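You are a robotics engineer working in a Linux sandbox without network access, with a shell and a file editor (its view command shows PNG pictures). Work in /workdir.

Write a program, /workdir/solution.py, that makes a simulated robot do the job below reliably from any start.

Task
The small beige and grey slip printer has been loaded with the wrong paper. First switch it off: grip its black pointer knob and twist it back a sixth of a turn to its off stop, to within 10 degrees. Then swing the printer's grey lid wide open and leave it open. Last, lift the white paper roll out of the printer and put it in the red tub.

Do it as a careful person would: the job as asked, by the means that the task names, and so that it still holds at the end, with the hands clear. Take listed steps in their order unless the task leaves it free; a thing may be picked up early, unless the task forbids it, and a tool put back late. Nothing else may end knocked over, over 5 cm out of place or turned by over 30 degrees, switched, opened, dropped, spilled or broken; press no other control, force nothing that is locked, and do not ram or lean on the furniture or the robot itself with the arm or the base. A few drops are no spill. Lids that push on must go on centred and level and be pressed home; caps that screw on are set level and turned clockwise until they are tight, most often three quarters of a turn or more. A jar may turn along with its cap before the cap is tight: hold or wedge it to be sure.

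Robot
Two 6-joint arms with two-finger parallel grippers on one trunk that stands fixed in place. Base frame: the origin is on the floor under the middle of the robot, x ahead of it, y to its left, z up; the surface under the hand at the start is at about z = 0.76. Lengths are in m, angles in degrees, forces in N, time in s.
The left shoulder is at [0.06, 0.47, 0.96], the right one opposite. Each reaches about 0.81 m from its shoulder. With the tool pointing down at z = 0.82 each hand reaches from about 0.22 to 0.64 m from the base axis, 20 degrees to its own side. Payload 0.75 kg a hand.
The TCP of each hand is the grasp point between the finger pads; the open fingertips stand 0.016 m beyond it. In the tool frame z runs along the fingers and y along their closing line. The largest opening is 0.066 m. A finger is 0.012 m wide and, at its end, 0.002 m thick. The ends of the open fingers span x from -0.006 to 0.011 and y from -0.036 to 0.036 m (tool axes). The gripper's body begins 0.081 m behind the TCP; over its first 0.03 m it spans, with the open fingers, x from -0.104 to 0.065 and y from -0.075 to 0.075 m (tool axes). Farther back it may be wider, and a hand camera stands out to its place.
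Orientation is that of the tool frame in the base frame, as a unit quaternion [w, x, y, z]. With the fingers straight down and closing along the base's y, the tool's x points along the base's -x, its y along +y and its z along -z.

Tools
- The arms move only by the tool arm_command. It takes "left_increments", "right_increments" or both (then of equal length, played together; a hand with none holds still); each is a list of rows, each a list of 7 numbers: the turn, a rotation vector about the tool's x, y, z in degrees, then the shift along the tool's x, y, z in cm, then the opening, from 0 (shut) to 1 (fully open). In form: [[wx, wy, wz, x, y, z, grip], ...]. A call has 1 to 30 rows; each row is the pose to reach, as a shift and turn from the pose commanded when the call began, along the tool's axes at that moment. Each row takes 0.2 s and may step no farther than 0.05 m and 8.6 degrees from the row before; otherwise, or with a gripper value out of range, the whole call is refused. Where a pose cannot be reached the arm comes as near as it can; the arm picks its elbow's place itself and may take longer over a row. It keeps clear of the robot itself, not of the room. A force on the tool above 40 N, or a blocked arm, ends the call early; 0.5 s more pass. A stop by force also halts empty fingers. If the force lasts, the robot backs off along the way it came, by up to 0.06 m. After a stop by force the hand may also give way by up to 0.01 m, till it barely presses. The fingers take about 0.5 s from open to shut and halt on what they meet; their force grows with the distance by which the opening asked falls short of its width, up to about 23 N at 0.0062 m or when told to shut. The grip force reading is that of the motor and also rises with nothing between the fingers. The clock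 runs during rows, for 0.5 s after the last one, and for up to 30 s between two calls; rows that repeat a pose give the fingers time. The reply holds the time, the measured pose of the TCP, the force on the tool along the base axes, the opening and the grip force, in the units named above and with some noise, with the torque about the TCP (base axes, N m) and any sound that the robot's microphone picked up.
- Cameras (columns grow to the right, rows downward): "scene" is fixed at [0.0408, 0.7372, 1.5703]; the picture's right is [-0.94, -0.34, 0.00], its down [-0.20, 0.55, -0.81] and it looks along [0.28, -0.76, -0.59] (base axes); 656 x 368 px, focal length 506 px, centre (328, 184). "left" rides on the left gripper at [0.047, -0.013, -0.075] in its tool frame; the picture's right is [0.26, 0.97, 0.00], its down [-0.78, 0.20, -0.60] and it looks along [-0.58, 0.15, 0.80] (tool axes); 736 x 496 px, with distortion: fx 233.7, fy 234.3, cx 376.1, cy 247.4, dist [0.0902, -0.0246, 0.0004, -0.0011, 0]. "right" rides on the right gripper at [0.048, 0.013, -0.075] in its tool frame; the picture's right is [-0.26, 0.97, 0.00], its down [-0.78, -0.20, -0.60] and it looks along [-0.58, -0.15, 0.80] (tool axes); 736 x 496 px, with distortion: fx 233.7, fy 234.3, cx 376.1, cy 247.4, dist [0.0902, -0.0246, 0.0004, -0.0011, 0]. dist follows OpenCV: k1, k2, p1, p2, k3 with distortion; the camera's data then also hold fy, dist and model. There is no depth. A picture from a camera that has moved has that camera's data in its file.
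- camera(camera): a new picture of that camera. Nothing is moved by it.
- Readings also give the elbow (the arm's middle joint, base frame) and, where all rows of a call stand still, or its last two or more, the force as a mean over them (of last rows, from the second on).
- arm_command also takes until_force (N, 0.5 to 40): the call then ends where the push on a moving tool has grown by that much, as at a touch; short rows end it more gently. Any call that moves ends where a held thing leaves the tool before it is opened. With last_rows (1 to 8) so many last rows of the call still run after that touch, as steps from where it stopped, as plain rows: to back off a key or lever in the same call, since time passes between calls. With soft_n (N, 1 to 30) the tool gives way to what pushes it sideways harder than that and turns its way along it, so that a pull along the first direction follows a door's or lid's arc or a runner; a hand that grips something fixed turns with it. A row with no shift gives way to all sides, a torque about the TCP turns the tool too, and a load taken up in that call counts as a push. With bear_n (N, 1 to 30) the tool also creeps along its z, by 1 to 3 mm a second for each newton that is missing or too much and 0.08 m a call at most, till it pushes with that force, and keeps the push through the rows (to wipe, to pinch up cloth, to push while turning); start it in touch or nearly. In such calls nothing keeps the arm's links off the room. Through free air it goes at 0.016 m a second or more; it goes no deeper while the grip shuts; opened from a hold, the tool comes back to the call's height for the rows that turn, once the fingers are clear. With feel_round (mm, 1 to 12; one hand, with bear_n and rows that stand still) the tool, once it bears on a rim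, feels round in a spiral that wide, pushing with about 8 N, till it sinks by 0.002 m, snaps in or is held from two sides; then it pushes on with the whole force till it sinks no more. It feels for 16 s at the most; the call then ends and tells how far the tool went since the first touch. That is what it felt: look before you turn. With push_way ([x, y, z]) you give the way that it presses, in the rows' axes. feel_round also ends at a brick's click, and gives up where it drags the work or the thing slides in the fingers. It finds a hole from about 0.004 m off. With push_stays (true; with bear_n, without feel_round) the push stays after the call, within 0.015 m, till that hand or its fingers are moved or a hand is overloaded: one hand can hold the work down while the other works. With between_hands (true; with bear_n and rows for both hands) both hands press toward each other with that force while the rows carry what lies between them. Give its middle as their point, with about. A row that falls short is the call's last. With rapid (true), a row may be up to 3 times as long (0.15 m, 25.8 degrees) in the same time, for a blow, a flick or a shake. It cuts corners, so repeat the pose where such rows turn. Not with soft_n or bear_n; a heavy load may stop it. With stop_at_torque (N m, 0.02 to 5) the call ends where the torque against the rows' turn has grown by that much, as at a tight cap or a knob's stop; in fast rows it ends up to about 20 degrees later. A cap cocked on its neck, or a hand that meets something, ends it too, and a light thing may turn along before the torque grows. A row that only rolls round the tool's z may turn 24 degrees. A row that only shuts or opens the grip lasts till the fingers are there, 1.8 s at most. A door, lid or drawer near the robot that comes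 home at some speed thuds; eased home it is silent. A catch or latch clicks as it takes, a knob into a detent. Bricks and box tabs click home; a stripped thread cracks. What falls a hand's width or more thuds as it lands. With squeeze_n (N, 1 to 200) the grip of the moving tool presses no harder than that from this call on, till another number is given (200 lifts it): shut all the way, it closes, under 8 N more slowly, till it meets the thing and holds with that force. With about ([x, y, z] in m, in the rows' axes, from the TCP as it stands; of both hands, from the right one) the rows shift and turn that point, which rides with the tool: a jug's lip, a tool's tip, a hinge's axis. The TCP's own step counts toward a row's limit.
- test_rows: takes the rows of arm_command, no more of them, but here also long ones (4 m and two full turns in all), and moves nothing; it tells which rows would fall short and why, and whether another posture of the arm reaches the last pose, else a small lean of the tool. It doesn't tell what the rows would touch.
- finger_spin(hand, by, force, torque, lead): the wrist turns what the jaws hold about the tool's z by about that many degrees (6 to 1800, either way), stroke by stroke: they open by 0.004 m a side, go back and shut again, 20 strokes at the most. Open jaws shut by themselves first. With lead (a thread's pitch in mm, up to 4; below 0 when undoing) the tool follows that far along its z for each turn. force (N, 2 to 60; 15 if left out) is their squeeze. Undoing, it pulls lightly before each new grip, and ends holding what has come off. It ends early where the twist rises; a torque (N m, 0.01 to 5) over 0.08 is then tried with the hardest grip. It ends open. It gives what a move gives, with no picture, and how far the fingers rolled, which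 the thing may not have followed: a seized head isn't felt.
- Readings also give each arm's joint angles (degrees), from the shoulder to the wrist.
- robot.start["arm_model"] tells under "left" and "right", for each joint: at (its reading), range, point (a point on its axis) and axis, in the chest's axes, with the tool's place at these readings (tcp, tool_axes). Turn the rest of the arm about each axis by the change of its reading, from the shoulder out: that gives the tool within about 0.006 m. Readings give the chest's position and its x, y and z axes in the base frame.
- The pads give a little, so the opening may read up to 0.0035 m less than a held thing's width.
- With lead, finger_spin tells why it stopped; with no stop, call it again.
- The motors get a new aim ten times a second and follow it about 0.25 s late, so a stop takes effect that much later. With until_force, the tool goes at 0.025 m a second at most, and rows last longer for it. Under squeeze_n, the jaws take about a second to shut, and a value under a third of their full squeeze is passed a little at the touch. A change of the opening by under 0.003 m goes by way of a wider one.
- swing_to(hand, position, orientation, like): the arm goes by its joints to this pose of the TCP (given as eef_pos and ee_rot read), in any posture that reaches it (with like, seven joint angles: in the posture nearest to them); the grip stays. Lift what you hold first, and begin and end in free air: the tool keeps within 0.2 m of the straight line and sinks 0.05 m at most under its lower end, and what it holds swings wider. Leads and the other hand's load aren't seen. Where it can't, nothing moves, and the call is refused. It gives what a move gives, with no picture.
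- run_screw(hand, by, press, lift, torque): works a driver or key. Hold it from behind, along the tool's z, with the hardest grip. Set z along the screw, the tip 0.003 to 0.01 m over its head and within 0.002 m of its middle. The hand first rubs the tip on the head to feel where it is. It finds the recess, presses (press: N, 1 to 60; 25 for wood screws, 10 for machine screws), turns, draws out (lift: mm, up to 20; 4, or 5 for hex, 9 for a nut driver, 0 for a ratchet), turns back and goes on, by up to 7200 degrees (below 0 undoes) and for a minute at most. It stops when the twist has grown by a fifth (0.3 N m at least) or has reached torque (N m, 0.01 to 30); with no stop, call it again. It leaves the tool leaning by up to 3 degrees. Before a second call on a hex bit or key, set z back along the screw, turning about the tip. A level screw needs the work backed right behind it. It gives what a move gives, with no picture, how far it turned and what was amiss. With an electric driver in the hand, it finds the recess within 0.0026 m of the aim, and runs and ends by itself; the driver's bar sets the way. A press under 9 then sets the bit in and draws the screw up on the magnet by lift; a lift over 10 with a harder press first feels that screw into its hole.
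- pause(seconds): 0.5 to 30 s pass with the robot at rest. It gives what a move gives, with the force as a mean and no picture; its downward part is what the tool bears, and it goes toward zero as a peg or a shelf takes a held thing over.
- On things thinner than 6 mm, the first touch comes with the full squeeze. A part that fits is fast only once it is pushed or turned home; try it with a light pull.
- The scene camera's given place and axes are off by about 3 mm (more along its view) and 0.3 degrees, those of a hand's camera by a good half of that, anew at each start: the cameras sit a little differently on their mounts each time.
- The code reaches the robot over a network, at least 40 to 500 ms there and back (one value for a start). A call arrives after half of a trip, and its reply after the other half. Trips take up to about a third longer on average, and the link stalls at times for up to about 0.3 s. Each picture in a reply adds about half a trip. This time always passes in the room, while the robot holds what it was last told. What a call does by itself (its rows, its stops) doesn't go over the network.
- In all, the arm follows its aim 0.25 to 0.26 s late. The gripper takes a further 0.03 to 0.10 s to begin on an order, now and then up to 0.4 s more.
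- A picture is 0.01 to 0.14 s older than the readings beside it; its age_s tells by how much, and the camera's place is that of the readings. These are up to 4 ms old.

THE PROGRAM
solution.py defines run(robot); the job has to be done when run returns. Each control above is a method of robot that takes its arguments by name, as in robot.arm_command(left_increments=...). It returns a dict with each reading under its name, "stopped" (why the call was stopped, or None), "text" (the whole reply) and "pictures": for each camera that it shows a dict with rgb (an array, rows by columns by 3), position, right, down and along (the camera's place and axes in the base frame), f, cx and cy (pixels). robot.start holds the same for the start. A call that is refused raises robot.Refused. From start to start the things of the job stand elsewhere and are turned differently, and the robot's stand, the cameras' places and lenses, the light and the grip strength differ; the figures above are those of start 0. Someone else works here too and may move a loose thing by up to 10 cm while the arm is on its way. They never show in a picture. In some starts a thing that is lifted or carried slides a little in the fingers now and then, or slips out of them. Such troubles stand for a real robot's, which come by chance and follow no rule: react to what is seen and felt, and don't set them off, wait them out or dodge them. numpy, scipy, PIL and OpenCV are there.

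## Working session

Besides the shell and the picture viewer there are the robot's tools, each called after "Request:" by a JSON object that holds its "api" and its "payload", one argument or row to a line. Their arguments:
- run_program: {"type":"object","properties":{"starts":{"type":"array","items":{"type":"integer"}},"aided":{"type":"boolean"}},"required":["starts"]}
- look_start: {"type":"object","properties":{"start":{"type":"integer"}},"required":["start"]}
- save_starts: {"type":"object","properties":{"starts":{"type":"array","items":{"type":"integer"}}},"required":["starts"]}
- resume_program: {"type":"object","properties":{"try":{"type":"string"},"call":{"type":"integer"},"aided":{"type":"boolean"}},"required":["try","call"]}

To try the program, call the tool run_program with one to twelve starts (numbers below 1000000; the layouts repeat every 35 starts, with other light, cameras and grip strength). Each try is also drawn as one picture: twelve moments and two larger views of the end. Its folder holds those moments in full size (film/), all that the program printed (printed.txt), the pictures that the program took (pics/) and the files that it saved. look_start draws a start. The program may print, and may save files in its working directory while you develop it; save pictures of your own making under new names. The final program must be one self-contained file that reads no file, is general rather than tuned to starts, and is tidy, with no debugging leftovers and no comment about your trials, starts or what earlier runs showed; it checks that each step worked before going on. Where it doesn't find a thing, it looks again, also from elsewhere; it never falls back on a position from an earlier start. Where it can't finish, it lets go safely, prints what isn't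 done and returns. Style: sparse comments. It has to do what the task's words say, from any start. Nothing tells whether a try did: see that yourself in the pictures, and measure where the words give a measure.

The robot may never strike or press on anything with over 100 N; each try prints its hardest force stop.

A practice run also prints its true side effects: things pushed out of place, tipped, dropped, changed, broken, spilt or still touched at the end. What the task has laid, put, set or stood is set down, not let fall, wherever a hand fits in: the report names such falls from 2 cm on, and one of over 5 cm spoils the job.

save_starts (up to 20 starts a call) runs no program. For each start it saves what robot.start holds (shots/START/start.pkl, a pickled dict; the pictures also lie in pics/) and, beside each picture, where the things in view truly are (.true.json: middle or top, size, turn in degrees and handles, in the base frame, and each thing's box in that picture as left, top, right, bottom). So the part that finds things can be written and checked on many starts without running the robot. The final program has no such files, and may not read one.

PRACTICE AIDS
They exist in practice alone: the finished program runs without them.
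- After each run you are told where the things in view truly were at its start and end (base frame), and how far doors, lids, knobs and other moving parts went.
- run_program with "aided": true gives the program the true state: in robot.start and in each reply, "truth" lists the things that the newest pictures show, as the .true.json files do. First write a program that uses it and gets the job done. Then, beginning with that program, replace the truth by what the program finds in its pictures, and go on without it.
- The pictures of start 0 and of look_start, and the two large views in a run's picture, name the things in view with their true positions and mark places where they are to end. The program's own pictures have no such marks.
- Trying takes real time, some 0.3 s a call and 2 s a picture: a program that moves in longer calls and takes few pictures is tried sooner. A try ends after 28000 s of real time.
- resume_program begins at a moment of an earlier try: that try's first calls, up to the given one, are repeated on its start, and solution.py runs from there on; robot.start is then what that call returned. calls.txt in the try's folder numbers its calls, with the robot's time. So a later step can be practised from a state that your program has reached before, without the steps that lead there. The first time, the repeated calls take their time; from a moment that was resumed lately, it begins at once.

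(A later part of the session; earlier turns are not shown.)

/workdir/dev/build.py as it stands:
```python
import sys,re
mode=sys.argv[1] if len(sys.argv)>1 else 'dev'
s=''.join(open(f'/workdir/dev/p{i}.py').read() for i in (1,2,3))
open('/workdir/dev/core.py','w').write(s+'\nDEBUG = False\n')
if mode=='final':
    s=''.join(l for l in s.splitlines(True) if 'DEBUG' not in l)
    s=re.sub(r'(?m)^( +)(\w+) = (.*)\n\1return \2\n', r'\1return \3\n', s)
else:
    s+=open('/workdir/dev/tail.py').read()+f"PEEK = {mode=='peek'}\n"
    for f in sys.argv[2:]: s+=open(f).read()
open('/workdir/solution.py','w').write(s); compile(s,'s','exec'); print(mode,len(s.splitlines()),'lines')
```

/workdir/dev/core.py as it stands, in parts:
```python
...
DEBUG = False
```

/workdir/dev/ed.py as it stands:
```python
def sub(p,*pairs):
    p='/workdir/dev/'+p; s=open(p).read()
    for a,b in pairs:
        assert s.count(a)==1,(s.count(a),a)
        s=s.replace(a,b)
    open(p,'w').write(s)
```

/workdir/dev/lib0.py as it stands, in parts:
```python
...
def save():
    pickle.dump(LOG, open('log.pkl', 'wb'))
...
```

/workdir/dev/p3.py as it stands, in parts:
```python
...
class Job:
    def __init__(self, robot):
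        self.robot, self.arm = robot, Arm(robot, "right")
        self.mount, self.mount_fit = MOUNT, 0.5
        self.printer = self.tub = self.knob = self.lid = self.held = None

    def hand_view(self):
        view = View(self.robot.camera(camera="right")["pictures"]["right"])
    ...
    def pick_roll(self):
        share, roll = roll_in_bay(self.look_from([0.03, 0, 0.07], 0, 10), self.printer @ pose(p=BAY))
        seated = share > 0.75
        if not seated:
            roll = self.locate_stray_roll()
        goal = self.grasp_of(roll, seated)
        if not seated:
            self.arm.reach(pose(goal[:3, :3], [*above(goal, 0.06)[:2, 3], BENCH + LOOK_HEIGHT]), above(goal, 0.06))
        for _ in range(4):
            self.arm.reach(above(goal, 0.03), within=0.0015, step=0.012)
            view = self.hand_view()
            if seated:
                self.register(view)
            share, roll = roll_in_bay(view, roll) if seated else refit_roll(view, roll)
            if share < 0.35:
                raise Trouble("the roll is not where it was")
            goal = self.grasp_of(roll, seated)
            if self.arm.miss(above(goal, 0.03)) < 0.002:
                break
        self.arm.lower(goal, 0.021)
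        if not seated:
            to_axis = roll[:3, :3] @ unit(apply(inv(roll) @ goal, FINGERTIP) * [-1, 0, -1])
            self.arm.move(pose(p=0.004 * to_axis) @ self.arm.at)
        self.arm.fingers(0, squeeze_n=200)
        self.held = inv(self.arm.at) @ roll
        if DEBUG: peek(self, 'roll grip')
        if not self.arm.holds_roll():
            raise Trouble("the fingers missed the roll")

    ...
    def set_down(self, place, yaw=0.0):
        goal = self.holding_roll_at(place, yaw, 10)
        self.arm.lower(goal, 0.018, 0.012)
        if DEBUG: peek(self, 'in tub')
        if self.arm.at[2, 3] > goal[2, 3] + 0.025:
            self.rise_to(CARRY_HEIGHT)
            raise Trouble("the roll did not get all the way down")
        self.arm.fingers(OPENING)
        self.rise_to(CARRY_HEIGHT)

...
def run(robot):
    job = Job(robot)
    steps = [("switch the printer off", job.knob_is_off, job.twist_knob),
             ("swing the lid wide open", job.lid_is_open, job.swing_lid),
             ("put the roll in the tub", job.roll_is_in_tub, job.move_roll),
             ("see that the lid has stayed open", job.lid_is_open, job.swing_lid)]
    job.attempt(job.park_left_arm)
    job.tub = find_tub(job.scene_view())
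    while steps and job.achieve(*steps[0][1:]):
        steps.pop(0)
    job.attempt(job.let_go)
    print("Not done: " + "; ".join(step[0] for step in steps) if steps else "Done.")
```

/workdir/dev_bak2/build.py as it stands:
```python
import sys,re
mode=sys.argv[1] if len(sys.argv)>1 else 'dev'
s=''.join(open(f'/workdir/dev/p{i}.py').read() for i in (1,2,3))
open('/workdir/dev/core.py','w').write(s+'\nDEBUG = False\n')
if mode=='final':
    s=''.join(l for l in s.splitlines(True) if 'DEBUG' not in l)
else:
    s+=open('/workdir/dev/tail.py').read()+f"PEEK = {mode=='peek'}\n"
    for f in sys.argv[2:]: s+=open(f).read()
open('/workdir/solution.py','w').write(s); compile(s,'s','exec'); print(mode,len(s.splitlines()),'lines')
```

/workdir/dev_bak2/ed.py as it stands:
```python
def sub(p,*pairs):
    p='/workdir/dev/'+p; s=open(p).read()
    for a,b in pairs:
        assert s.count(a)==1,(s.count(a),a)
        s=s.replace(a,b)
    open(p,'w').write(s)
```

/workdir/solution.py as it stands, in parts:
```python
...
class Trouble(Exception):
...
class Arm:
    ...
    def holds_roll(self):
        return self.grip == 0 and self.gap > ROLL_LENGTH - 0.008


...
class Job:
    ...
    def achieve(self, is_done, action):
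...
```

View /tmp/s236.png

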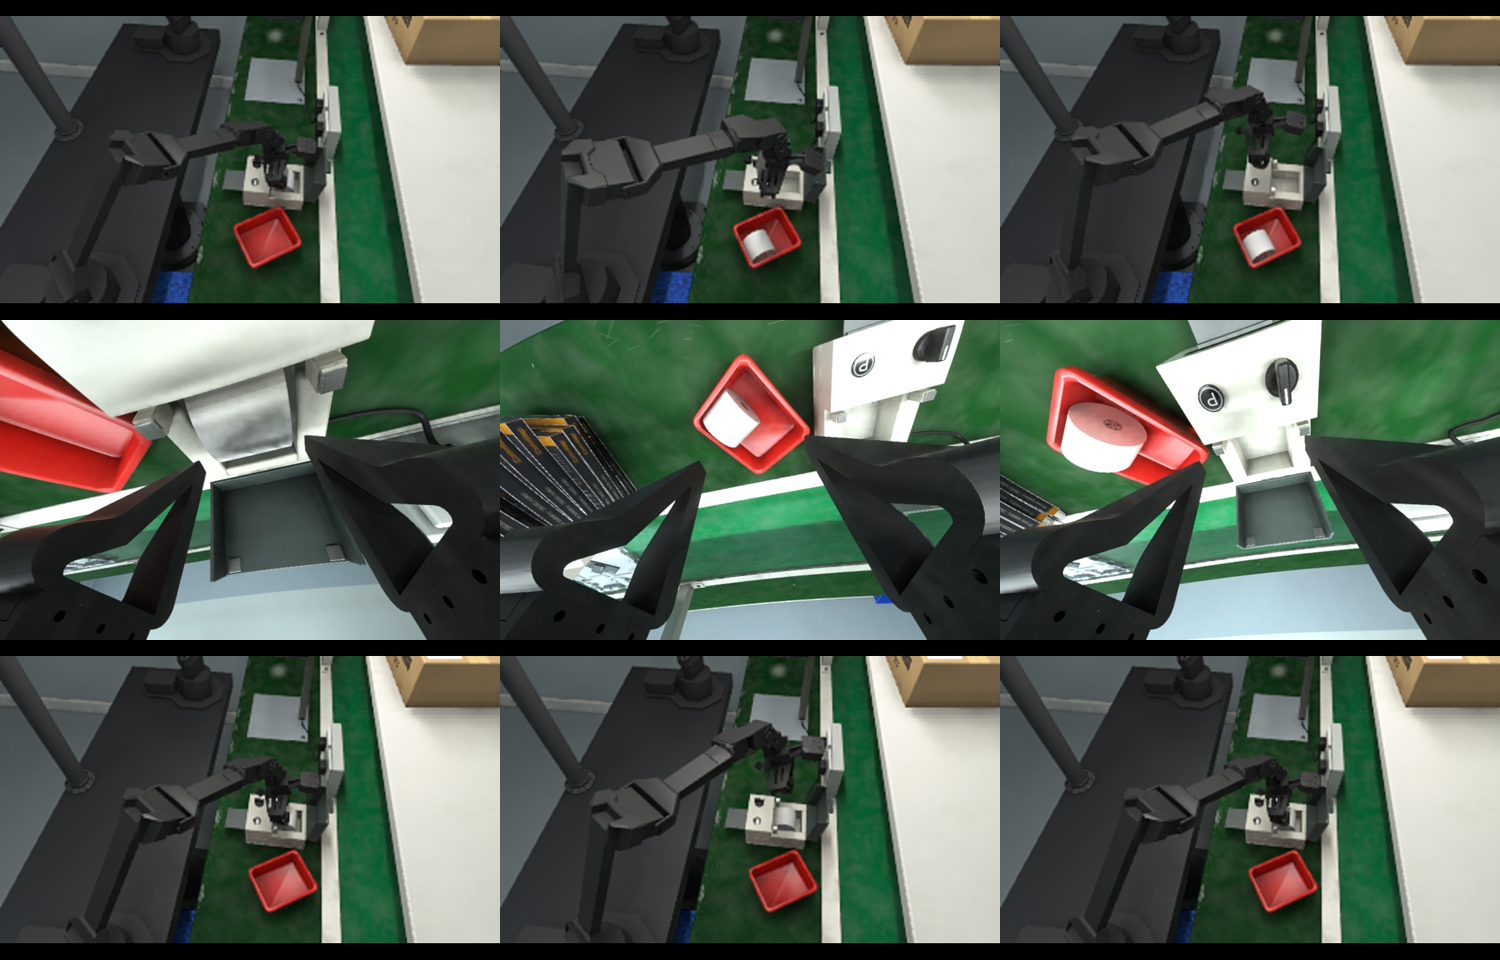

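```bash
cd /workdir && cp solution.py /tmp/prev.py && cd dev && python - <<'E'
from ed import sub
sub('p3.py',
 ("""self.knob = self.lid = self.held = None
""","""self.knob = self.lid = self.held = None
        self.was_set_down = False
"""),
 ("""        self.held = inv(self.arm.at) @ roll
""","""        self.held, self.was_set_down = inv(self.arm.at) @ roll, False
"""),
 ("""            raise Trouble("the roll did not get all the way down")
""","""            raise Trouble("the roll did not get all the way down")
        self.was_set_down = self.arm.holds_roll()
"""),
 ("""    print("Not done: " + "; ".join(step[0] for step in steps) if steps else "Done.")
""","""    if steps:
        print("Not done: " + "; ".join(step[0] for step in steps))
    else:
        print("Done." if job.was_set_down else "Not done: set the roll down; it slipped and fell into the tub")
"""))
E
cd .. && python dev/build.py final && diff /tmp/prev.py solution.py
```

```text
final 953 lines
629a630
>         self.was_set_down = False
845c846
<         self.held = inv(self.arm.at) @ roll
---
>         self.held, self.was_set_down = inv(self.arm.at) @ roll, False
900a902
>         self.was_set_down = self.arm.holds_roll()
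948c950,953
<     print("Not done: " + "; ".join(step[0] for step in steps) if steps else "Done.")
---
>     if steps:
>         print("Not done: " + "; ".join(step[0] for step in steps))
>     else:
>         print("Done." if job.was_set_down else "Not done: set the roll down; it slipped and fell into the tub")
```

Request:
{"api": "run_program", "payload": {
  "starts": [236]
}}

```text
start 236: the program ran to its end; ended at 99 s after 75 calls; force stops 0; side effects: none; picture: runs/042_start236/film.png
truly, at the start (base frame, m): printer power switch middle [0.4, -0.07, 0.851], turned to 60.0 degrees (shut 0.0, open 60.0); printer lid middle [0.496, -0.1, 0.845], turned to -0.0 degrees (shut 0.0, open 100.0); paper roll middle [0.48, -0.1, 0.806], turned -90.0 degrees; rejects tub top [0.446, -0.265, 0.763], turned 122.0 degrees; print key middle [0.4, -0.13, 0.844], slid to -0.0 (shut 0.0, open 0.002); rejects tub middle [0.446, -0.265, 0.785], turned 122.0 degrees; slip printer middle [0.423, -0.1, 0.803], turned -90.0 degrees; slip printer plug middle [0.593, 0.085, 0.845], turned -90.0 degrees; dust flap middle [0.535, -0.568, 0.955], turned to 89.3 degrees (shut 0.0, open 150.0); slip printer cord middle [0.559, 0.03, 0.772]; barcode reader plug middle [0.593, 0.185, 0.845], turned -90.0 degrees; dust flap middle [0.546, -0.57, 0.935], turned to 77.0 degrees (shut 0.0, open 150.0); battery carton middle [0.427, -0.622, 0.954], turned -90.0 degrees; battery carton middle [0.44, -0.625, 0.934], turned -88.0 degrees; battery carton middle [0.438, -0.629, 0.893], turned -97.0 degrees
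truly, at the end (base frame, m): printer power switch middle [0.4, -0.07, 0.851], turned to 0.0 degrees (shut 0.0, open 60.0); printer lid middle [0.571, -0.1, 0.86], turned to 100.0 degrees (shut 0.0, open 100.0); paper roll middle [0.454, -0.264, 0.797], turned -90.0 degrees; rejects tub top [0.446, -0.265, 0.763], turned 122.0 degrees; print key middle [0.4, -0.13, 0.844], slid to -0.0 (shut 0.0, open 0.002); slip printer middle [0.422, -0.1, 0.803], turned -90.0 degrees; rejects tub middle [0.446, -0.265, 0.785], turned 122.0 degrees; slip printer plug middle [0.593, 0.085, 0.845], turned -90.0 degrees; slip printer cord middle [0.559, 0.03, 0.772]; barcode reader plug middle [0.593, 0.185, 0.845], turned -90.0 degrees; box of warranty cards middle [0.71, -0.05, 1.32], turned -84.0 degrees; barcode reader cord middle [0.554, 0.266, 0.773]
truly, parts that move: printer power switch turns from 0 (shut) to 60 (open) degrees: 60 at the start, -0 to 60 on the way, 0 at the end; printer lid turns from 0 (shut) to 100 (open) degrees: -0 at the start, -0 to 100 on the way, 100 at the end; print key slides from 0 (shut) to 2 (open) mm: -0 at the start, -0 to -0 on the way, -0 at the end; dust flap turns from 0 (shut) to 150 (open) degrees: 89.3 at the start, 89.3 to 89.3 on the way, 89.3 at the end; dust flap turns from 0 (shut) to 150 (open) degrees: 77 at the start, 77 to 77 on the way, 77 at the end; dust flap turns from 0 (shut) to 150 (open) degrees: 81 at the start, 81 to 81 on the way, 81 at the end; tuck tongue turns from -20 (shut) to 90 (open) degrees: 75.4 at the start, 75.4 to 78.8 on the way, 78.8 at the end; dust flap turns from 0 (shut) to 150 (open) degrees: 77 at the start, 77 to 77 on the way, 77 at the end
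Done.
```

```bash
cd /workdir && python - <<'E'
import runpy, types
from unittest.mock import MagicMock
ns={}; exec(open('solution.py').read(), ns)
ns['find_tub']=lambda *a: None
for ok,down in ((True,True),(True,False),(False,False)):
    job=MagicMock(was_set_down=down); job.achieve.return_value=ok
    ns['Job']=lambda r: job; ns['run'](None)
E
```

```text
Done.
Not done: set the roll down; it slipped and fell into the tub
Not done: switch the printer off; swing the lid wide open; put the roll in the tub; see that the lid has stayed open
```

Request:
{"api": "run_program", "payload": {
  "starts": [237,238,239,240,241,242,243,244,245,246]
}}

```text
start 237: the program ran to its end; ended at 98 s after 71 calls; force stops 0; side effects: none; picture: runs/043_start237/film.png
truly, at the start (base frame, m): printer power switch middle [0.35, -0.07, 0.851], turned to 60.0 degrees (shut 0.0, open 60.0); printer lid middle [0.446, -0.1, 0.845], turned to -0.0 degrees (shut 0.0, open 100.0); paper roll middle [0.43, -0.1, 0.806], turned -90.0 degrees; rejects tub top [0.353, -0.381, 0.763], turned 63.0 degrees; print key middle [0.35, -0.13, 0.844], slid to -0.0 (shut 0.0, open 0.002); box of anti-static bags middle [0.67, 0.35, 1.325], turned -82.0 degrees; rejects tub middle [0.353, -0.381, 0.785], turned 63.0 degrees; battery carton middle [0.377, -0.622, 0.954], turned -90.0 degrees; slip printer middle [0.372, -0.1, 0.803], turned -90.0 degrees; battery carton middle [0.39, -0.625, 0.934], turned -88.0 degrees; battery carton middle [0.385, -0.641, 0.913], turned -90.0 degrees; carton lid middle [0.486, -0.622, 0.946], turned to 81.9 degrees (shut 0.0, open 175.0); barcode reader plug middle [0.543, 0.185, 0.845], turned -90.0 degrees; battery carton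 middle [0.388, -0.629, 0.893], turned -97.0 degrees; barcode reader cord middle [0.504, 0.266, 0.773]; tuck tongue middle [0.5, -0.621, 0.95], turned to 75.4 degrees (shut -20.0, open 90.0)
truly, at the end (base frame, m): printer power switch middle [0.35, -0.07, 0.851], turned to 0.0 degrees (shut 0.0, open 60.0); printer lid middle [0.521, -0.1, 0.86], turned to 100.0 degrees (shut 0.0, open 100.0); paper roll middle [0.351, -0.377, 0.797], turned -91.0 degrees; rejects tub top [0.353, -0.381, 0.763], turned 63.0 degrees; print key middle [0.35, -0.13, 0.844], slid to -0.0 (shut 0.0, open 0.002); slip printer middle [0.373, -0.1, 0.803], turned -90.0 degrees; slip printer plug middle [0.543, 0.085, 0.845], turned -90.0 degrees; slip printer cord middle [0.509, 0.03, 0.772]; rejects tub middle [0.353, -0.381, 0.785], turned 63.0 degrees; box of anti-static bags middle [0.67, 0.35, 1.325], turned -82.0 degrees; barcode reader plug middle [0.543, 0.185, 0.845], turned -90.0 degrees; barcode reader cord middle [0.504, 0.266, 0.773]; box of warranty cards middle [0.66, -0.05, 1.32], turned -84.0 degrees
truly, parts that move: printer power switch turns from 0 (shut) to 60 (open) degrees: 60 at the start, -0 to 60 on the way, 0 at the end; printer lid turns from 0 (shut) to 100 (open) degrees: -0 at the start, -0 to 100 on the way, 100 at the end; print key slides from 0 (shut) to 2 (open) mm: -0 at the start, -0 to -0 on the way, -0 at the end; carton lid turns from 0 (shut) to 175 (open) degrees: 81.9 at the start, 81.9 to 81.9 on the way, 81.9 at the end; tuck tongue turns from -20 (shut) to 90 (open) degrees: 75.4 at the start, 75.4 to 75.4 on the way, 75.4 at the end; dust flap turns from 0 (shut) to 150 (open) degrees: 77 at the start, 77 to 77 on the way, 77 at the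 end; dust flap turns from 0 (shut) to 150 (open) degrees: 81 at the start, 81 to 81 on the way, 81 at the end; dust flap turns from 0 (shut) to 150 (open) degrees: 89.7 at the start, 89.7 to 89.7 on the way, 89.7 at the end
Done.

start 238: the program ran to its end; ended at 136 s after 79 calls; force stops 0; side effects: none; picture: runs/043_start238/film.png
truly, at the start (base frame, m): printer power switch middle [0.35, -0.12, 0.851], turned to 60.0 degrees (shut 0.0, open 60.0); printer lid middle [0.446, -0.15, 0.845], turned to -0.0 degrees (shut 0.0, open 100.0); paper roll middle [0.43, -0.15, 0.806], turned -90.0 degrees; rejects tub top [0.414, -0.333, 0.763], turned 90.0 degrees; battery carton middle [0.377, -0.672, 0.954], turned -90.0 degrees; battery carton middle [0.39, -0.675, 0.934], turned -88.0 degrees; carton lid middle [0.486, -0.671, 0.946], turned to 81.9 degrees (shut 0.0, open 175.0); rejects tub middle [0.414, -0.333, 0.785], turned 90.0 degrees; battery carton middle [0.385, -0.691, 0.913], turned -90.0 degrees; battery carton middle [0.388, -0.679, 0.893], turned -97.0 degrees; print key middle [0.35, -0.18, 0.844], slid to -0.0 (shut 0.0, open 0.002); battery carton middle [0.392, -0.675, 0.872], turned -101.0 degrees; dust flap middle [0.485, -0.723, 0.955], turned to 77.2 degrees (shut 0.0, open 150.0); battery carton middle [0.387, -0.67, 0.852], turned -105.0 degrees; battery carton middle [0.414, -0.663, 0.831], turned -106.0 degrees; battery carton middle [0.411, -0.661, 0.811], turned -105.0 degrees
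truly, at the end (base frame, m): printer power switch middle [0.348, -0.122, 0.851], turned to 0.0 degrees (shut 0.0, open 60.0); printer lid middle [0.52, -0.149, 0.86], turned to 100.0 degrees (shut 0.0, open 100.0); paper roll middle [0.419, -0.334, 0.797], turned -89.0 degrees; rejects tub top [0.414, -0.333, 0.763], turned 90.0 degrees; print key middle [0.349, -0.182, 0.844], slid to -0.0 (shut 0.0, open 0.002); slip printer middle [0.371, -0.151, 0.803], turned -89.0 degrees; rejects tub middle [0.414, -0.333, 0.785], turned 90.0 degrees; slip printer plug middle [0.543, 0.035, 0.845], turned -90.0 degrees; slip printer cord middle [0.508, -0.019, 0.772]; barcode reader plug middle [0.543, 0.135, 0.845], turned -90.0 degrees; barcode reader cord middle [0.504, 0.216, 0.773]
truly, parts that move: printer power switch turns from 0 (shut) to 60 (open) degrees: 60 at the start, -0 to 60 on the way, 0 at the end; printer lid turns from 0 (shut) to 100 (open) degrees: -0 at the start, -0 to 100 on the way, 100 at the end; carton lid turns from 0 (shut) to 175 (open) degrees: 81.9 at the start, 81.9 to 84.3 on the way, 84.3 at the end; print key slides from 0 (shut) to 2 (open) mm: -0 at the start, -0 to -0 on the way, -0 at the end; dust flap turns from 0 (shut) to 150 (open) degrees: 77.2 at the start, 77.2 to 83.5 on the way, 81 at the end; dust flap turns from 0 (shut) to 150 (open) degrees: 89.7 at the start, 89.7 to 89.7 on the way, 89.7 at the end; dust flap turns from 0 (shut) to 150 (open) degrees: 81.4 at the start, 81.4 to 81.4 on the way, 81.4 at the end; dust flap turns from 0 (shut) to 150 (open) degrees: 83.5 at the start, 83.5 to 83.5 on the way, 83.5 at the end
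Done.

start 239: the program ran to its end; ended at 140 s after 108 calls; force stops 0; side effects: none; picture: runs/043_start239/film.png
truly, at the start (base frame, m): printer power switch middle [0.35, -0.12, 0.851], turned to 60.0 degrees (shut 0.0, open 60.0); printer lid middle [0.446, -0.15, 0.845], turned to -0.0 degrees (shut 0.0, open 100.0); paper roll middle [0.43, -0.15, 0.806], turned -90.0 degrees; rejects tub top [0.448, -0.32, 0.763], turned 112.0 degrees; print key middle [0.35, -0.18, 0.844], slid to -0.0 (shut 0.0, open 0.002); rejects tub middle [0.448, -0.32, 0.785], turned 112.0 degrees; battery carton middle [0.377, -0.672, 0.954], turned -90.0 degrees; battery carton middle [0.39, -0.675, 0.934], turned -88.0 degrees; slip printer middle [0.372, -0.15, 0.803], turned -90.0 degrees; battery carton middle [0.385, -0.691, 0.913], turned -90.0 degrees; battery carton middle [0.388, -0.679, 0.893], turned -97.0 degrees; battery carton middle [0.392, -0.676, 0.872], turned -101.0 degrees; battery carton middle [0.387, -0.67, 0.852], turned -105.0 degrees; battery carton middle [0.414, -0.663, 0.831], turned -106.0 degrees; box of warranty cards middle [0.66, -0.1, 1.32], turned -84.0 degrees; battery carton middle [0.411, -0.661, 0.811], turned -105.0 degrees
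truly, at the end (base frame, m): printer power switch middle [0.35, -0.12, 0.851], turned to 0.0 degrees (shut 0.0, open 60.0); printer lid middle [0.521, -0.15, 0.86], turned to 100.0 degrees (shut 0.0, open 100.0); paper roll middle [0.451, -0.325, 0.797], turned -91.0 degrees; rejects tub top [0.448, -0.32, 0.763], turned 112.0 degrees; print key middle [0.35, -0.18, 0.844], slid to -0.0 (shut 0.0, open 0.002); slip printer middle [0.373, -0.15, 0.803], turned -90.0 degrees; rejects tub middle [0.448, -0.32, 0.785], turned 112.0 degrees; slip printer plug middle [0.543, 0.035, 0.845], turned -90.0 degrees; slip printer cord middle [0.509, -0.02, 0.772]; barcode reader plug middle [0.543, 0.135, 0.845], turned -90.0 degrees; barcode reader cord middle [0.504, 0.216, 0.773]; box of warranty cards middle [0.66, -0.1, 1.32], turned -84.0 degrees
truly, parts that move: printer power switch turns from 0 (shut) to 60 (open) degrees: 60 at the start, -0 to 60 on the way, 0 at the end; printer lid turns from 0 (shut) to 100 (open) degrees: -0 at the start, -0 to 100 on the way, 100 at the end; print key slides from 0 (shut) to 2 (open) mm: -0 at the start, -0 to -0 on the way, -0 at the end; dust flap turns from 0 (shut) to 150 (open) degrees: 77 at the start, 77 to 77 on the way, 77 at the end; dust flap turns from 0 (shut) to 150 (open) degrees: 81 at the start, 81 to 81 on the way, 81 at the end; carton lid turns from 0 (shut) to 175 (open) degrees: 84.3 at the start, 80.4 to 84.3 on the way, 80.4 at the end; dust flap turns from 0 (shut) to 150 (open) degrees: 79.2 at the start, 79.2 to 79.2 on the way, 79.2 at the end; tuck tongue turns from -20 (shut) to 90 (open) degrees: 75.4 at the start, 75.4 to 78.8 on the way, 75.4 at the end
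Trouble: what the fingers held slipped out
Done.

start 240: the program ran to its end; ended at 119 s after 78 calls; force stops 0; side effects: none; picture: runs/043_start240/film.png
truly, at the start (base frame, m): printer power switch middle [0.35, -0.02, 0.851], turned to 60.0 degrees (shut 0.0, open 60.0); printer lid middle [0.446, -0.05, 0.845], turned to -0.0 degrees (shut 0.0, open 100.0); paper roll middle [0.43, -0.05, 0.806], turned -90.0 degrees; rejects tub top [0.375, -0.298, 0.763], turned 91.0 degrees; print key middle [0.35, -0.08, 0.844], slid to -0.0 (shut 0.0, open 0.002); slip printer middle [0.373, -0.05, 0.803], turned -90.0 degrees; rejects tub middle [0.375, -0.298, 0.785], turned 91.0 degrees; slip printer plug middle [0.543, 0.135, 0.845], turned -90.0 degrees; barcode reader plug middle [0.543, 0.235, 0.845], turned -90.0 degrees; slip printer cord middle [0.509, 0.08, 0.772]; dust flap middle [0.485, -0.518, 0.955], turned to 89.3 degrees (shut 0.0, open 150.0); battery carton middle [0.377, -0.572, 0.954], turned -90.0 degrees; dust flap middle [0.496, -0.52, 0.935], turned to 77.0 degrees (shut 0.0, open 150.0); battery carton middle [0.39, -0.575, 0.934], turned -88.0 degrees; battery carton middle [0.388, -0.579, 0.893], turned -97.0 degrees; battery carton middle [0.385, -0.591, 0.913], turned -90.0 degrees
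truly, at the end (base frame, m): printer power switch middle [0.35, -0.02, 0.851], turned to 0.0 degrees (shut 0.0, open 60.0); printer lid middle [0.522, -0.05, 0.86], turned to 100.0 degrees (shut 0.0, open 100.0); paper roll middle [0.383, -0.298, 0.797], turned -89.0 degrees; rejects tub top [0.375, -0.298, 0.763], turned 91.0 degrees; print key middle [0.35, -0.08, 0.844], slid to -0.0 (shut 0.0, open 0.002); slip printer middle [0.373, -0.05, 0.803], turned -90.0 degrees; slip printer plug middle [0.543, 0.135, 0.845], turned -90.0 degrees; slip printer cord middle [0.509, 0.081, 0.772]; rejects tub middle [0.375, -0.298, 0.785], turned 91.0 degrees; barcode reader plug middle [0.543, 0.235, 0.845], turned -90.0 degrees; box of warranty cards middle [0.66, 0.0, 1.32], turned -84.0 degrees; barcode reader cord middle [0.504, 0.316, 0.773]
truly, parts that move: printer power switch turns from 0 (shut) to 60 (open) degrees: 60 at the start, -0 to 60 on the way, 0 at the end; printer lid turns from 0 (shut) to 100 (open) degrees: -0 at the start, -0 to 100 on the way, 100 at the end; print key slides from 0 (shut) to 2 (open) mm: -0 at the start, -0 to -0 on the way, -0 at the end; dust flap turns from 0 (shut) to 150 (open) degrees: 89.3 at the start, 89.3 to 89.3 on the way, 89.3 at the end; dust flap turns from 0 (shut) to 150 (open) degrees: 77 at the start, 77 to 77 on the way, 77 at the end; carton lid turns from 0 (shut) to 175 (open) degrees: 81.9 at the start, 81.9 to 81.9 on the way, 81.9 at the end; dust flap turns from 0 (shut) to 150 (open) degrees: 81 at the start, 81 to 81 on the way, 81 at the end; dust flap turns from 0 (shut) to 150 (open) degrees: 83.3 at the start, 83.3 to 83.3 on the way, 83.3 at the end
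Done.

start 241: the program ran to its end; ended at 125 s after 75 calls; force stops 0; side effects: none; picture: runs/043_start241/film.png
truly, at the start (base frame, m): printer power switch middle [0.35, -0.07, 0.851], turned to 60.0 degrees (shut 0.0, open 60.0); printer lid middle [0.446, -0.1, 0.845], turned to -0.0 degrees (shut 0.0, open 100.0); paper roll middle [0.43, -0.1, 0.806], turned -90.0 degrees; rejects tub top [0.34, -0.325, 0.763], turned 138.0 degrees; print key middle [0.35, -0.13, 0.844], slid to -0.0 (shut 0.0, open 0.002); slip printer middle [0.372, -0.1, 0.803], turned -90.0 degrees; slip printer plug middle [0.543, 0.085, 0.845], turned -90.0 degrees; battery carton middle [0.377, -0.622, 0.954], turned -90.0 degrees; dust flap middle [0.496, -0.57, 0.935], turned to 77.0 degrees (shut 0.0, open 150.0); barcode reader plug middle [0.543, 0.185, 0.845], turned -90.0 degrees; rejects tub middle [0.34, -0.325, 0.785], turned 138.0 degrees; battery carton middle [0.39, -0.625, 0.934], turned -88.0 degrees; slip printer cord middle [0.509, 0.03, 0.772]; carton lid middle [0.486, -0.622, 0.946], turned to 81.9 degrees (shut 0.0, open 175.0); tuck tongue middle [0.5, -0.621, 0.95], turned to 75.4 degrees (shut -20.0, open 90.0); battery carton middle [0.385, -0.641, 0.913], turned -90.0 degrees
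truly, at the end (base frame, m): printer power switch middle [0.349, -0.071, 0.851], turned to 0.0 degrees (shut 0.0, open 60.0); printer lid middle [0.521, -0.1, 0.86], turned to 100.0 degrees (shut 0.0, open 100.0); paper roll middle [0.346, -0.323, 0.797], turned -89.0 degrees; rejects tub top [0.34, -0.325, 0.763], turned 138.0 degrees; print key middle [0.35, -0.131, 0.844], slid to -0.0 (shut 0.0, open 0.002); slip printer middle [0.372, -0.101, 0.803], turned -89.0 degrees; slip printer plug middle [0.543, 0.085, 0.845], turned -90.0 degrees; slip printer cord middle [0.508, 0.03, 0.772]; rejects tub middle [0.34, -0.325, 0.785], turned 138.0 degrees; barcode reader plug middle [0.543, 0.185, 0.845], turned -90.0 degrees; box of warranty cards middle [0.66, -0.05, 1.32], turned -84.0 degrees; barcode reader cord middle [0.504, 0.266, 0.773]
truly, parts that move: printer power switch turns from 0 (shut) to 60 (open) degrees: 60 at the start, -0 to 60 on the way, 0 at the end; printer lid turns from 0 (shut) to 100 (open) degrees: -0 at the start, -0 to 100 on the way, 100 at the end; print key slides from 0 (shut) to 2 (open) mm: -0 at the start, -0 to -0 on the way, -0 at the end; dust flap turns from 0 (shut) to 150 (open) degrees: 77 at the start, 77 to 77 on the way, 77 at the end; carton lid turns from 0 (shut) to 175 (open) degrees: 81.9 at the start, 81.9 to 81.9 on the way, 81.9 at the end; tuck tongue turns from -20 (shut) to 90 (open) degrees: 75.4 at the start, 75.4 to 75.4 on the way, 75.4 at the end; dust flap turns from 0 (shut) to 150 (open) degrees: 77 at the start, 77 to 77 on the way, 77 at the end; carton lid turns from 0 (shut) to 175 (open) degrees: 81.9 at the start, 81.9 to 81.9 on the way, 81.9 at the end
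Done.

start 242: the program ran to its end; ended at 120 s after 75 calls; force stops 0; side effects: none; picture: runs/043_start242/film.png
truly, at the start (base frame, m): printer power switch middle [0.35, -0.07, 0.851], turned to 60.0 degrees (shut 0.0, open 60.0); printer lid middle [0.446, -0.1, 0.845], turned to -0.0 degrees (shut 0.0, open 100.0); paper roll middle [0.43, -0.1, 0.806], turned -90.0 degrees; rejects tub top [0.393, -0.36, 0.763], turned -77.0 degrees; print key middle [0.35, -0.13, 0.844], slid to -0.0 (shut 0.0, open 0.002); slip printer middle [0.372, -0.1, 0.803], turned -90.0 degrees; slip printer plug middle [0.543, 0.085, 0.845], turned -90.0 degrees; barcode reader plug middle [0.543, 0.185, 0.845], turned -90.0 degrees; slip printer cord middle [0.509, 0.03, 0.772]; rejects tub middle [0.393, -0.36, 0.785], turned -77.0 degrees; barcode reader cord middle [0.504, 0.266, 0.773]; box of warranty cards middle [0.66, -0.05, 1.32], turned -84.0 degrees
truly, at the end (base frame, m): printer power switch middle [0.35, -0.07, 0.851], turned to 0.0 degrees (shut 0.0, open 60.0); printer lid middle [0.521, -0.1, 0.86], turned to 100.0 degrees (shut 0.0, open 100.0); paper roll middle [0.385, -0.359, 0.797], turned -91.0 degrees; rejects tub top [0.393, -0.36, 0.763], turned -77.0 degrees; print key middle [0.35, -0.13, 0.844], slid to -0.0 (shut 0.0, open 0.002); slip printer middle [0.373, -0.1, 0.803], turned -90.0 degrees; slip printer plug middle [0.543, 0.085, 0.845], turned -90.0 degrees; slip printer cord middle [0.509, 0.03, 0.772]; rejects tub middle [0.393, -0.36, 0.785], turned -77.0 degrees; barcode reader plug middle [0.543, 0.185, 0.845], turned -90.0 degrees; box of warranty cards middle [0.66, -0.05, 1.32], turned -84.0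 degrees; barcode reader cord middle [0.504, 0.266, 0.773]
truly, parts that move: printer power switch turns from 0 (shut) to 60 (open) degrees: 60 at the start, -0 to 60 on the way, 0 at the end; printer lid turns from 0 (shut) to 100 (open) degrees: -0 at the start, -0 to 100 on the way, 100 at the end; print key slides from 0 (shut) to 2 (open) mm: -0 at the start, -0 to -0 on the way, -0 at the end; dust flap turns from 0 (shut) to 150 (open) degrees: 77 at the start, 77 to 77 on the way, 77 at the end; dust flap turns from 0 (shut) to 150 (open) degrees: 81 at the start, 81 to 81 on the way, 81 at the end; carton lid turns from 0 (shut) to 175 (open) degrees: 84.3 at the start, 81.9 to 84.3 on the way, 81.9 at the end; dust flap turns from 0 (shut) to 150 (open) degrees: 89.3 at the start, 89.3 to 89.3 on the way, 89.3 at the end; tuck tongue turns from -20 (shut) to 90 (open) degrees: 75.4 at the start, 75.4 to 75.4 on the way, 75.4 at the end
Done.

start 243: the program ran to its end; ended at 127 s after 75 calls; force stops 0; side effects: none; picture: runs/043_start243/film.png
truly, at the start (base frame, m): printer power switch middle [0.4, -0.07, 0.851], turned to 60.0 degrees (shut 0.0, open 60.0); printer lid middle [0.496, -0.1, 0.845], turned to -0.0 degrees (shut 0.0, open 100.0); paper roll middle [0.48, -0.1, 0.806], turned -90.0 degrees; rejects tub top [0.372, -0.323, 0.763], turned 56.0 degrees; print key middle [0.4, -0.13, 0.844], slid to -0.0 (shut 0.0, open 0.002); rejects tub middle [0.372, -0.323, 0.785], turned 56.0 degrees; slip printer middle [0.422, -0.1, 0.803], turned -90.0 degrees; dust flap middle [0.535, -0.568, 0.955], turned to 89.3 degrees (shut 0.0, open 150.0); battery carton middle [0.427, -0.622, 0.954], turned -90.0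 degrees; dust flap middle [0.546, -0.57, 0.935], turned to 77.0 degrees (shut 0.0, open 150.0); battery carton middle [0.44, -0.625, 0.934], turned -88.0 degrees; slip printer plug middle [0.593, 0.085, 0.845], turned -90.0 degrees; battery carton middle [0.438, -0.629, 0.893], turned -97.0 degrees; battery carton middle [0.435, -0.641, 0.913], turned -90.0 degrees; carton lid middle [0.536, -0.622, 0.946], turned to 81.9 degrees (shut 0.0, open 175.0); dust flap middle [0.552, -0.59, 0.894], turned to 83.3 degrees (shut 0.0, open 150.0)
truly, at the end (base frame, m): printer power switch middle [0.4, -0.07, 0.851], turned to 0.0 degrees (shut 0.0, open 60.0); printer lid middle [0.571, -0.1, 0.86], turned to 100.0 degrees (shut 0.0, open 100.0); paper roll middle [0.376, -0.325, 0.797], turned -91.0 degrees; rejects tub top [0.372, -0.323, 0.763], turned 56.0 degrees; print key middle [0.4, -0.13, 0.844], slid to -0.0 (shut 0.0, open 0.002); slip printer middle [0.422, -0.1, 0.803], turned -90.0 degrees; slip printer plug middle [0.593, 0.085, 0.845], turned -90.0 degrees; slip printer cord middle [0.559, 0.03, 0.772]; rejects tub middle [0.372, -0.323, 0.785], turned 56.0 degrees; barcode reader plug middle [0.593, 0.185, 0.845], turned -90.0 degrees; barcode reader cord middle [0.554, 0.266, 0.773]; box of warranty cards middle [0.71, -0.05, 1.32], turned -84.0 degrees
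truly, parts that move: printer power switch turns from 0 (shut) to 60 (open) degrees: 60 at the start, -0 to 60 on the way, 0 at the end; printer lid turns from 0 (shut) to 100 (open) degrees: -0 at the start, -0 to 100 on the way, 100 at the end; print key slides from 0 (shut) to 2 (open) mm: -0 at the start, -0 to -0 on the way, -0 at the end; dust flap turns from 0 (shut) to 150 (open) degrees: 89.3 at the start, 89.3 to 89.3 on the way, 89.3 at the end; dust flap turns from 0 (shut) to 150 (open) degrees: 77 at the start, 77 to 77 on the way, 77 at the end; carton lid turns from 0 (shut) to 175 (open) degrees: 81.9 at the start, 81.9 to 81.9 on the way, 81.9 at the end; dust flap turns from 0 (shut) to 150 (open) degrees: 83.3 at the start, 83.3 to 83.3 on the way, 83.3 at the end; dust flap turns from 0 (shut) to 150 (open) degrees: 81 at the start, 81 to 81 on the way, 81 at the end
Done.

start 244: the program ran to its end; ended at 101 s after 75 calls; force stops 0; side effects: none; picture: runs/043_start244/film.png
truly, at the start (base frame, m): printer power switch middle [0.35, -0.02, 0.851], turned to 60.0 degrees (shut 0.0, open 60.0); printer lid middle [0.446, -0.05, 0.845], turned to -0.0 degrees (shut 0.0, open 100.0); paper roll middle [0.43, -0.05, 0.806], turned -90.0 degrees; rejects tub top [0.372, -0.25, 0.763], turned 152.0 degrees; print key middle [0.35, -0.08, 0.844], slid to -0.0 (shut 0.0, open 0.002); rejects tub middle [0.372, -0.25, 0.785], turned 152.0 degrees; slip printer middle [0.372, -0.05, 0.803], turned -90.0 degrees; slip printer plug middle [0.543, 0.135, 0.845], turned -90.0 degrees; barcode reader plug middle [0.543, 0.235, 0.845], turned -90.0 degrees; slip printer cord middle [0.509, 0.08, 0.772]; dust flap middle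 [0.485, -0.518, 0.955], turned to 89.3 degrees (shut 0.0, open 150.0); dust flap middle [0.496, -0.52, 0.935], turned to 77.0 degrees (shut 0.0, open 150.0); battery carton middle [0.377, -0.572, 0.954], turned -90.0 degrees; battery carton middle [0.39, -0.575, 0.934], turned -88.0 degrees; battery carton middle [0.388, -0.579, 0.893], turned -97.0 degrees
truly, at the end (base frame, m): printer power switch middle [0.351, -0.018, 0.851], turned to 0.0 degrees (shut 0.0, open 60.0); printer lid middle [0.522, -0.05, 0.86], turned to 100.0 degrees (shut 0.0, open 100.0); paper roll middle [0.368, -0.251, 0.797], turned -91.0 degrees; rejects tub top [0.372, -0.25, 0.763], turned 152.0 degrees; print key middle [0.35, -0.078, 0.844], slid to -0.0 (shut 0.0, open 0.002); slip printer middle [0.373, -0.048, 0.803], turned -91.0 degrees; rejects tub middle [0.372, -0.25, 0.785], turned 152.0 degrees; slip printer plug middle [0.543, 0.135, 0.845], turned -90.0 degrees; slip printer cord middle [0.51, 0.08, 0.772]; barcode reader plug middle [0.543, 0.235, 0.845], turned -90.0 degrees; barcode reader cord middle [0.504, 0.316, 0.773]; box of warranty cards middle [0.66, 0.0, 1.32], turned -84.0 degrees
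truly, parts that move: printer power switch turns from 0 (shut) to 60 (open) degrees: 60 at the start, -0 to 60 on the way, 0 at the end; printer lid turns from 0 (shut) to 100 (open) degrees: -0 at the start, -0 to 100 on the way, 100 at the end; print key slides from 0 (shut) to 2 (open) mm: -0 at the start, -0 to -0 on the way, -0 at the end; dust flap turns from 0 (shut) to 150 (open) degrees: 89.3 at the start, 89.3 to 89.3 on the way, 89.3 at the end; dust flap turns from 0 (shut) to 150 (open) degrees: 77 at the start, 77 to 77 on the way, 77 at the end; dust flap turns from 0 (shut) to 150 (open) degrees: 81 at the start, 81 to 81 on the way, 81 at the end; dust flap turns from 0 (shut) to 150 (open) degrees: 83.3 at the start, 83.3 to 83.3 on the way, 83.3 at the end; dust flap turns from 0 (shut) to 150 (open) degrees: 89.7 at the start, 89.7 to 89.7 on the way, 89.7 at the end
Done.

start 245: the program ran to its end; ended at 143 s after 92 calls; force stops 0; side effects: none; picture: runs/043_start245/film.png
truly, at the start (base frame, m): printer power switch middle [0.35, -0.12, 0.851], turned to 60.0 degrees (shut 0.0, open 60.0); printer lid middle [0.446, -0.15, 0.845], turned to -0.0 degrees (shut 0.0, open 100.0); paper roll middle [0.43, -0.15, 0.806], turned -90.0 degrees; rejects tub top [0.291, -0.382, 0.763], turned 43.0 degrees; print key middle [0.35, -0.18, 0.844], slid to -0.0 (shut 0.0, open 0.002); rejects tub middle [0.291, -0.382, 0.785], turned 43.0 degrees; slip printer middle [0.372, -0.15, 0.803], turned -90.0 degrees; box of warranty cards middle [0.66, -0.1, 1.32], turned -84.0 degrees; battery carton middle [0.377, -0.672, 0.954], turned -90.0 degrees; box of anti-static bags middle [0.67, 0.3, 1.325], turned -82.0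 degrees
truly, at the end (base frame, m): printer power switch middle [0.349, -0.122, 0.851], turned to 0.0 degrees (shut 0.0, open 60.0); printer lid middle [0.521, -0.15, 0.86], turned to 100.0 degrees (shut 0.0, open 100.0); paper roll middle [0.287, -0.385, 0.797], turned -89.0 degrees; rejects tub top [0.291, -0.382, 0.763], turned 43.0 degrees; print key middle [0.35, -0.182, 0.844], slid to -0.0 (shut 0.0, open 0.002); slip printer middle [0.372, -0.151, 0.803], turned -90.0 degrees; slip printer plug middle [0.543, 0.035, 0.845], turned -90.0 degrees; slip printer cord middle [0.508, -0.02, 0.772]; rejects tub middle [0.291, -0.382, 0.785], turned 43.0 degrees; barcode reader plug middle [0.543, 0.135, 0.845], turned -90.0 degrees; box of anti-static bags middle [0.67, 0.3, 1.325], turned -82.0 degrees; box of warranty cards middle [0.66, -0.1, 1.32], turned -84.0 degrees; barcode reader cord middle [0.504, 0.216, 0.773]
truly, parts that move: printer power switch turns from 0 (shut) to 60 (open) degrees: 60 at the start, -0 to 60 on the way, 0 at the end; printer lid turns from 0 (shut) to 100 (open) degrees: -0 at the start, -0 to 100 on the way, 100 at the end; print key slides from 0 (shut) to 2 (open) mm: -0 at the start, -0 to -0 on the way, -0 at the end; dust flap turns from 0 (shut) to 150 (open) degrees: 77 at the start, 77 to 77 on the way, 77 at the end; dust flap turns from 0 (shut) to 150 (open) degrees: 81 at the start, 81 to 81 on the way, 81 at the end; dust flap turns from 0 (shut) to 150 (open) degrees: 89.7 at the start, 89.7 to 89.7 on the way, 89.7 at the end; dust flap turns from 0 (shut) to 150 (open) degrees: 81.4 at the start, 81.4 to 81.4 on the way, 81.4 at the end; dust flap turns from 0 (shut) to 150 (open) degrees: 83.5 at the start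, 83.5 to 83.5 on the way, 83.5 at the end
Trouble: what the fingers held slipped out
Done.

start 246: the program ran to its end; ended at 99 s after 72 calls; force stops 0; side effects: none; picture: runs/043_start246/film.png
truly, at the start (base frame, m): printer power switch middle [0.35, -0.07, 0.851], turned to 60.0 degrees (shut 0.0, open 60.0); printer lid middle [0.446, -0.1, 0.845], turned to -0.0 degrees (shut 0.0, open 100.0); paper roll middle [0.43, -0.1, 0.806], turned -90.0 degrees; rejects tub top [0.312, -0.356, 0.763], turned 165.0 degrees; print key middle [0.35, -0.13, 0.844], slid to -0.0 (shut 0.0, open 0.002); slip printer middle [0.373, -0.1, 0.803], turned -90.0 degrees; rejects tub middle [0.312, -0.356, 0.785], turned 165.0 degrees
truly, at the end (base frame, m): printer power switch middle [0.35, -0.07, 0.851], turned to 0.0 degrees (shut 0.0, open 60.0); printer lid middle [0.522, -0.101, 0.86], turned to 100.0 degrees (shut 0.0, open 100.0); paper roll middle [0.315, -0.359, 0.797], turned -91.0 degrees; rejects tub top [0.312, -0.356, 0.763], turned 165.0 degrees; print key middle [0.35, -0.13, 0.844], slid to -0.0 (shut 0.0, open 0.002); slip printer middle [0.373, -0.1, 0.803], turned -90.0 degrees; slip printer plug middle [0.543, 0.085, 0.845], turned -90.0 degrees; slip printer cord middle [0.509, 0.03, 0.772]; rejects tub middle [0.312, -0.356, 0.785], turned 165.0 degrees; barcode reader plug middle [0.543, 0.185, 0.845], turned -90.0 degrees; barcode reader cord middle [0.504, 0.266, 0.773]
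truly, parts that move: printer power switch turns from 0 (shut) to 60 (open) degrees: 60 at the start, -0 to 60 on the way, 0 at the end; printer lid turns from 0 (shut) to 100 (open) degrees: -0 at the start, -0 to 100 on the way, 100 at the end; print key slides from 0 (shut) to 2 (open) mm: -0 at the start, -0 to -0 on the way, -0 at the end; dust flap turns from 0 (shut) to 150 (open) degrees: 77 at the start, 77 to 77 on the way, 77 at the end; dust flap turns from 0 (shut) to 150 (open) degrees: 81 at the start, 81 to 81 on the way, 81 at the end; carton lid turns from 0 (shut) to 175 (open) degrees: 81.9 at the start, 81.9 to 81.9 on the way, 81.9 at the end; tuck tongue turns from -20 (shut) to 90 (open) degrees: 75.4 at the start, 75.4 to 75.4 on the way, 75.4 at the end; dust flap turns from 0 (shut) to 150 (open) degrees: 89.7 at the start, 89.7 to 89.7 on the way, 89.7 at the end
Done.
```

```bash
cd /workdir && python - <<'E'
from PIL import Image
import glob
f=[]
for s in (239,245):
    g=sorted(glob.glob(f'runs/043_start{s}/film/*')); f+=[g[6],g[7],g[11]]
W=Image.new('RGB',(1500,620))
for k,x in enumerate(f): W.paste(Image.open(x).convert('RGB').resize((500,310)),(k%3*500,k//3*310))
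W.save('/tmp/s239.png')
E
cp solution.py dev_bak2/final_solution.py; grep -c "DEBUG\|truth" solution.py
```

```text
0
```

View /tmp/s239.png

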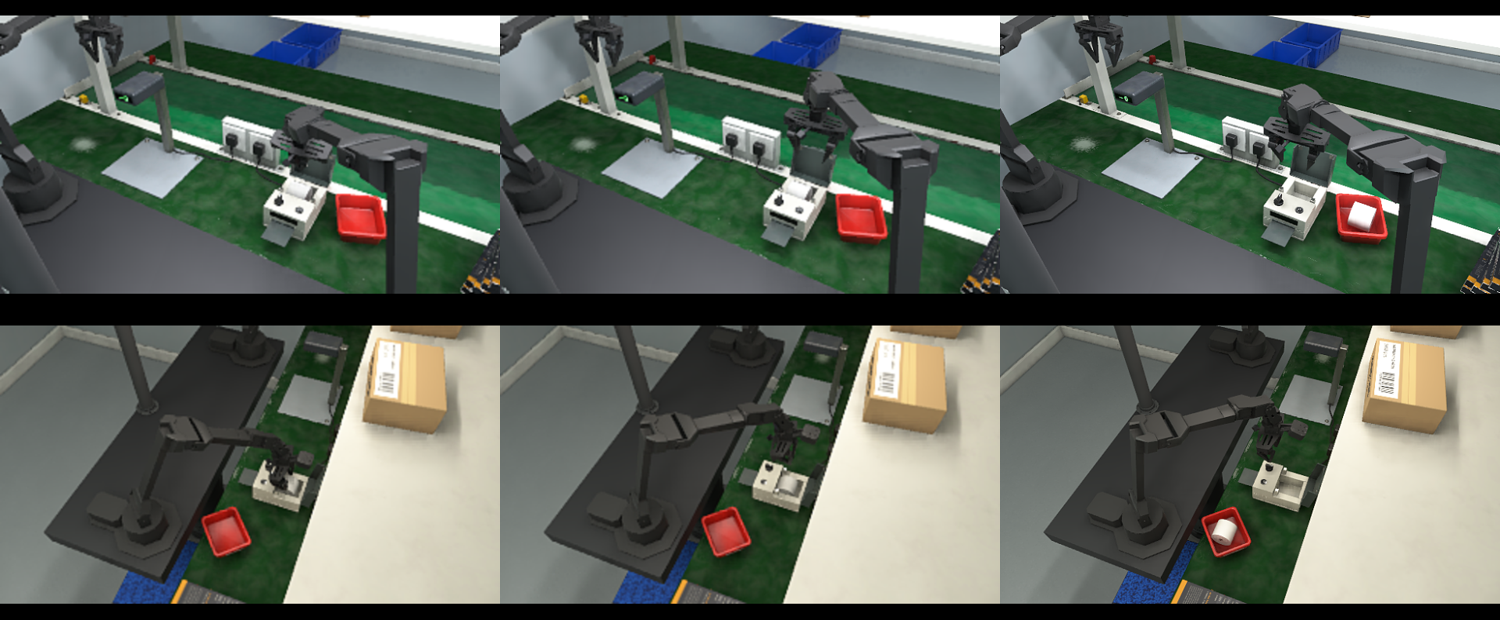

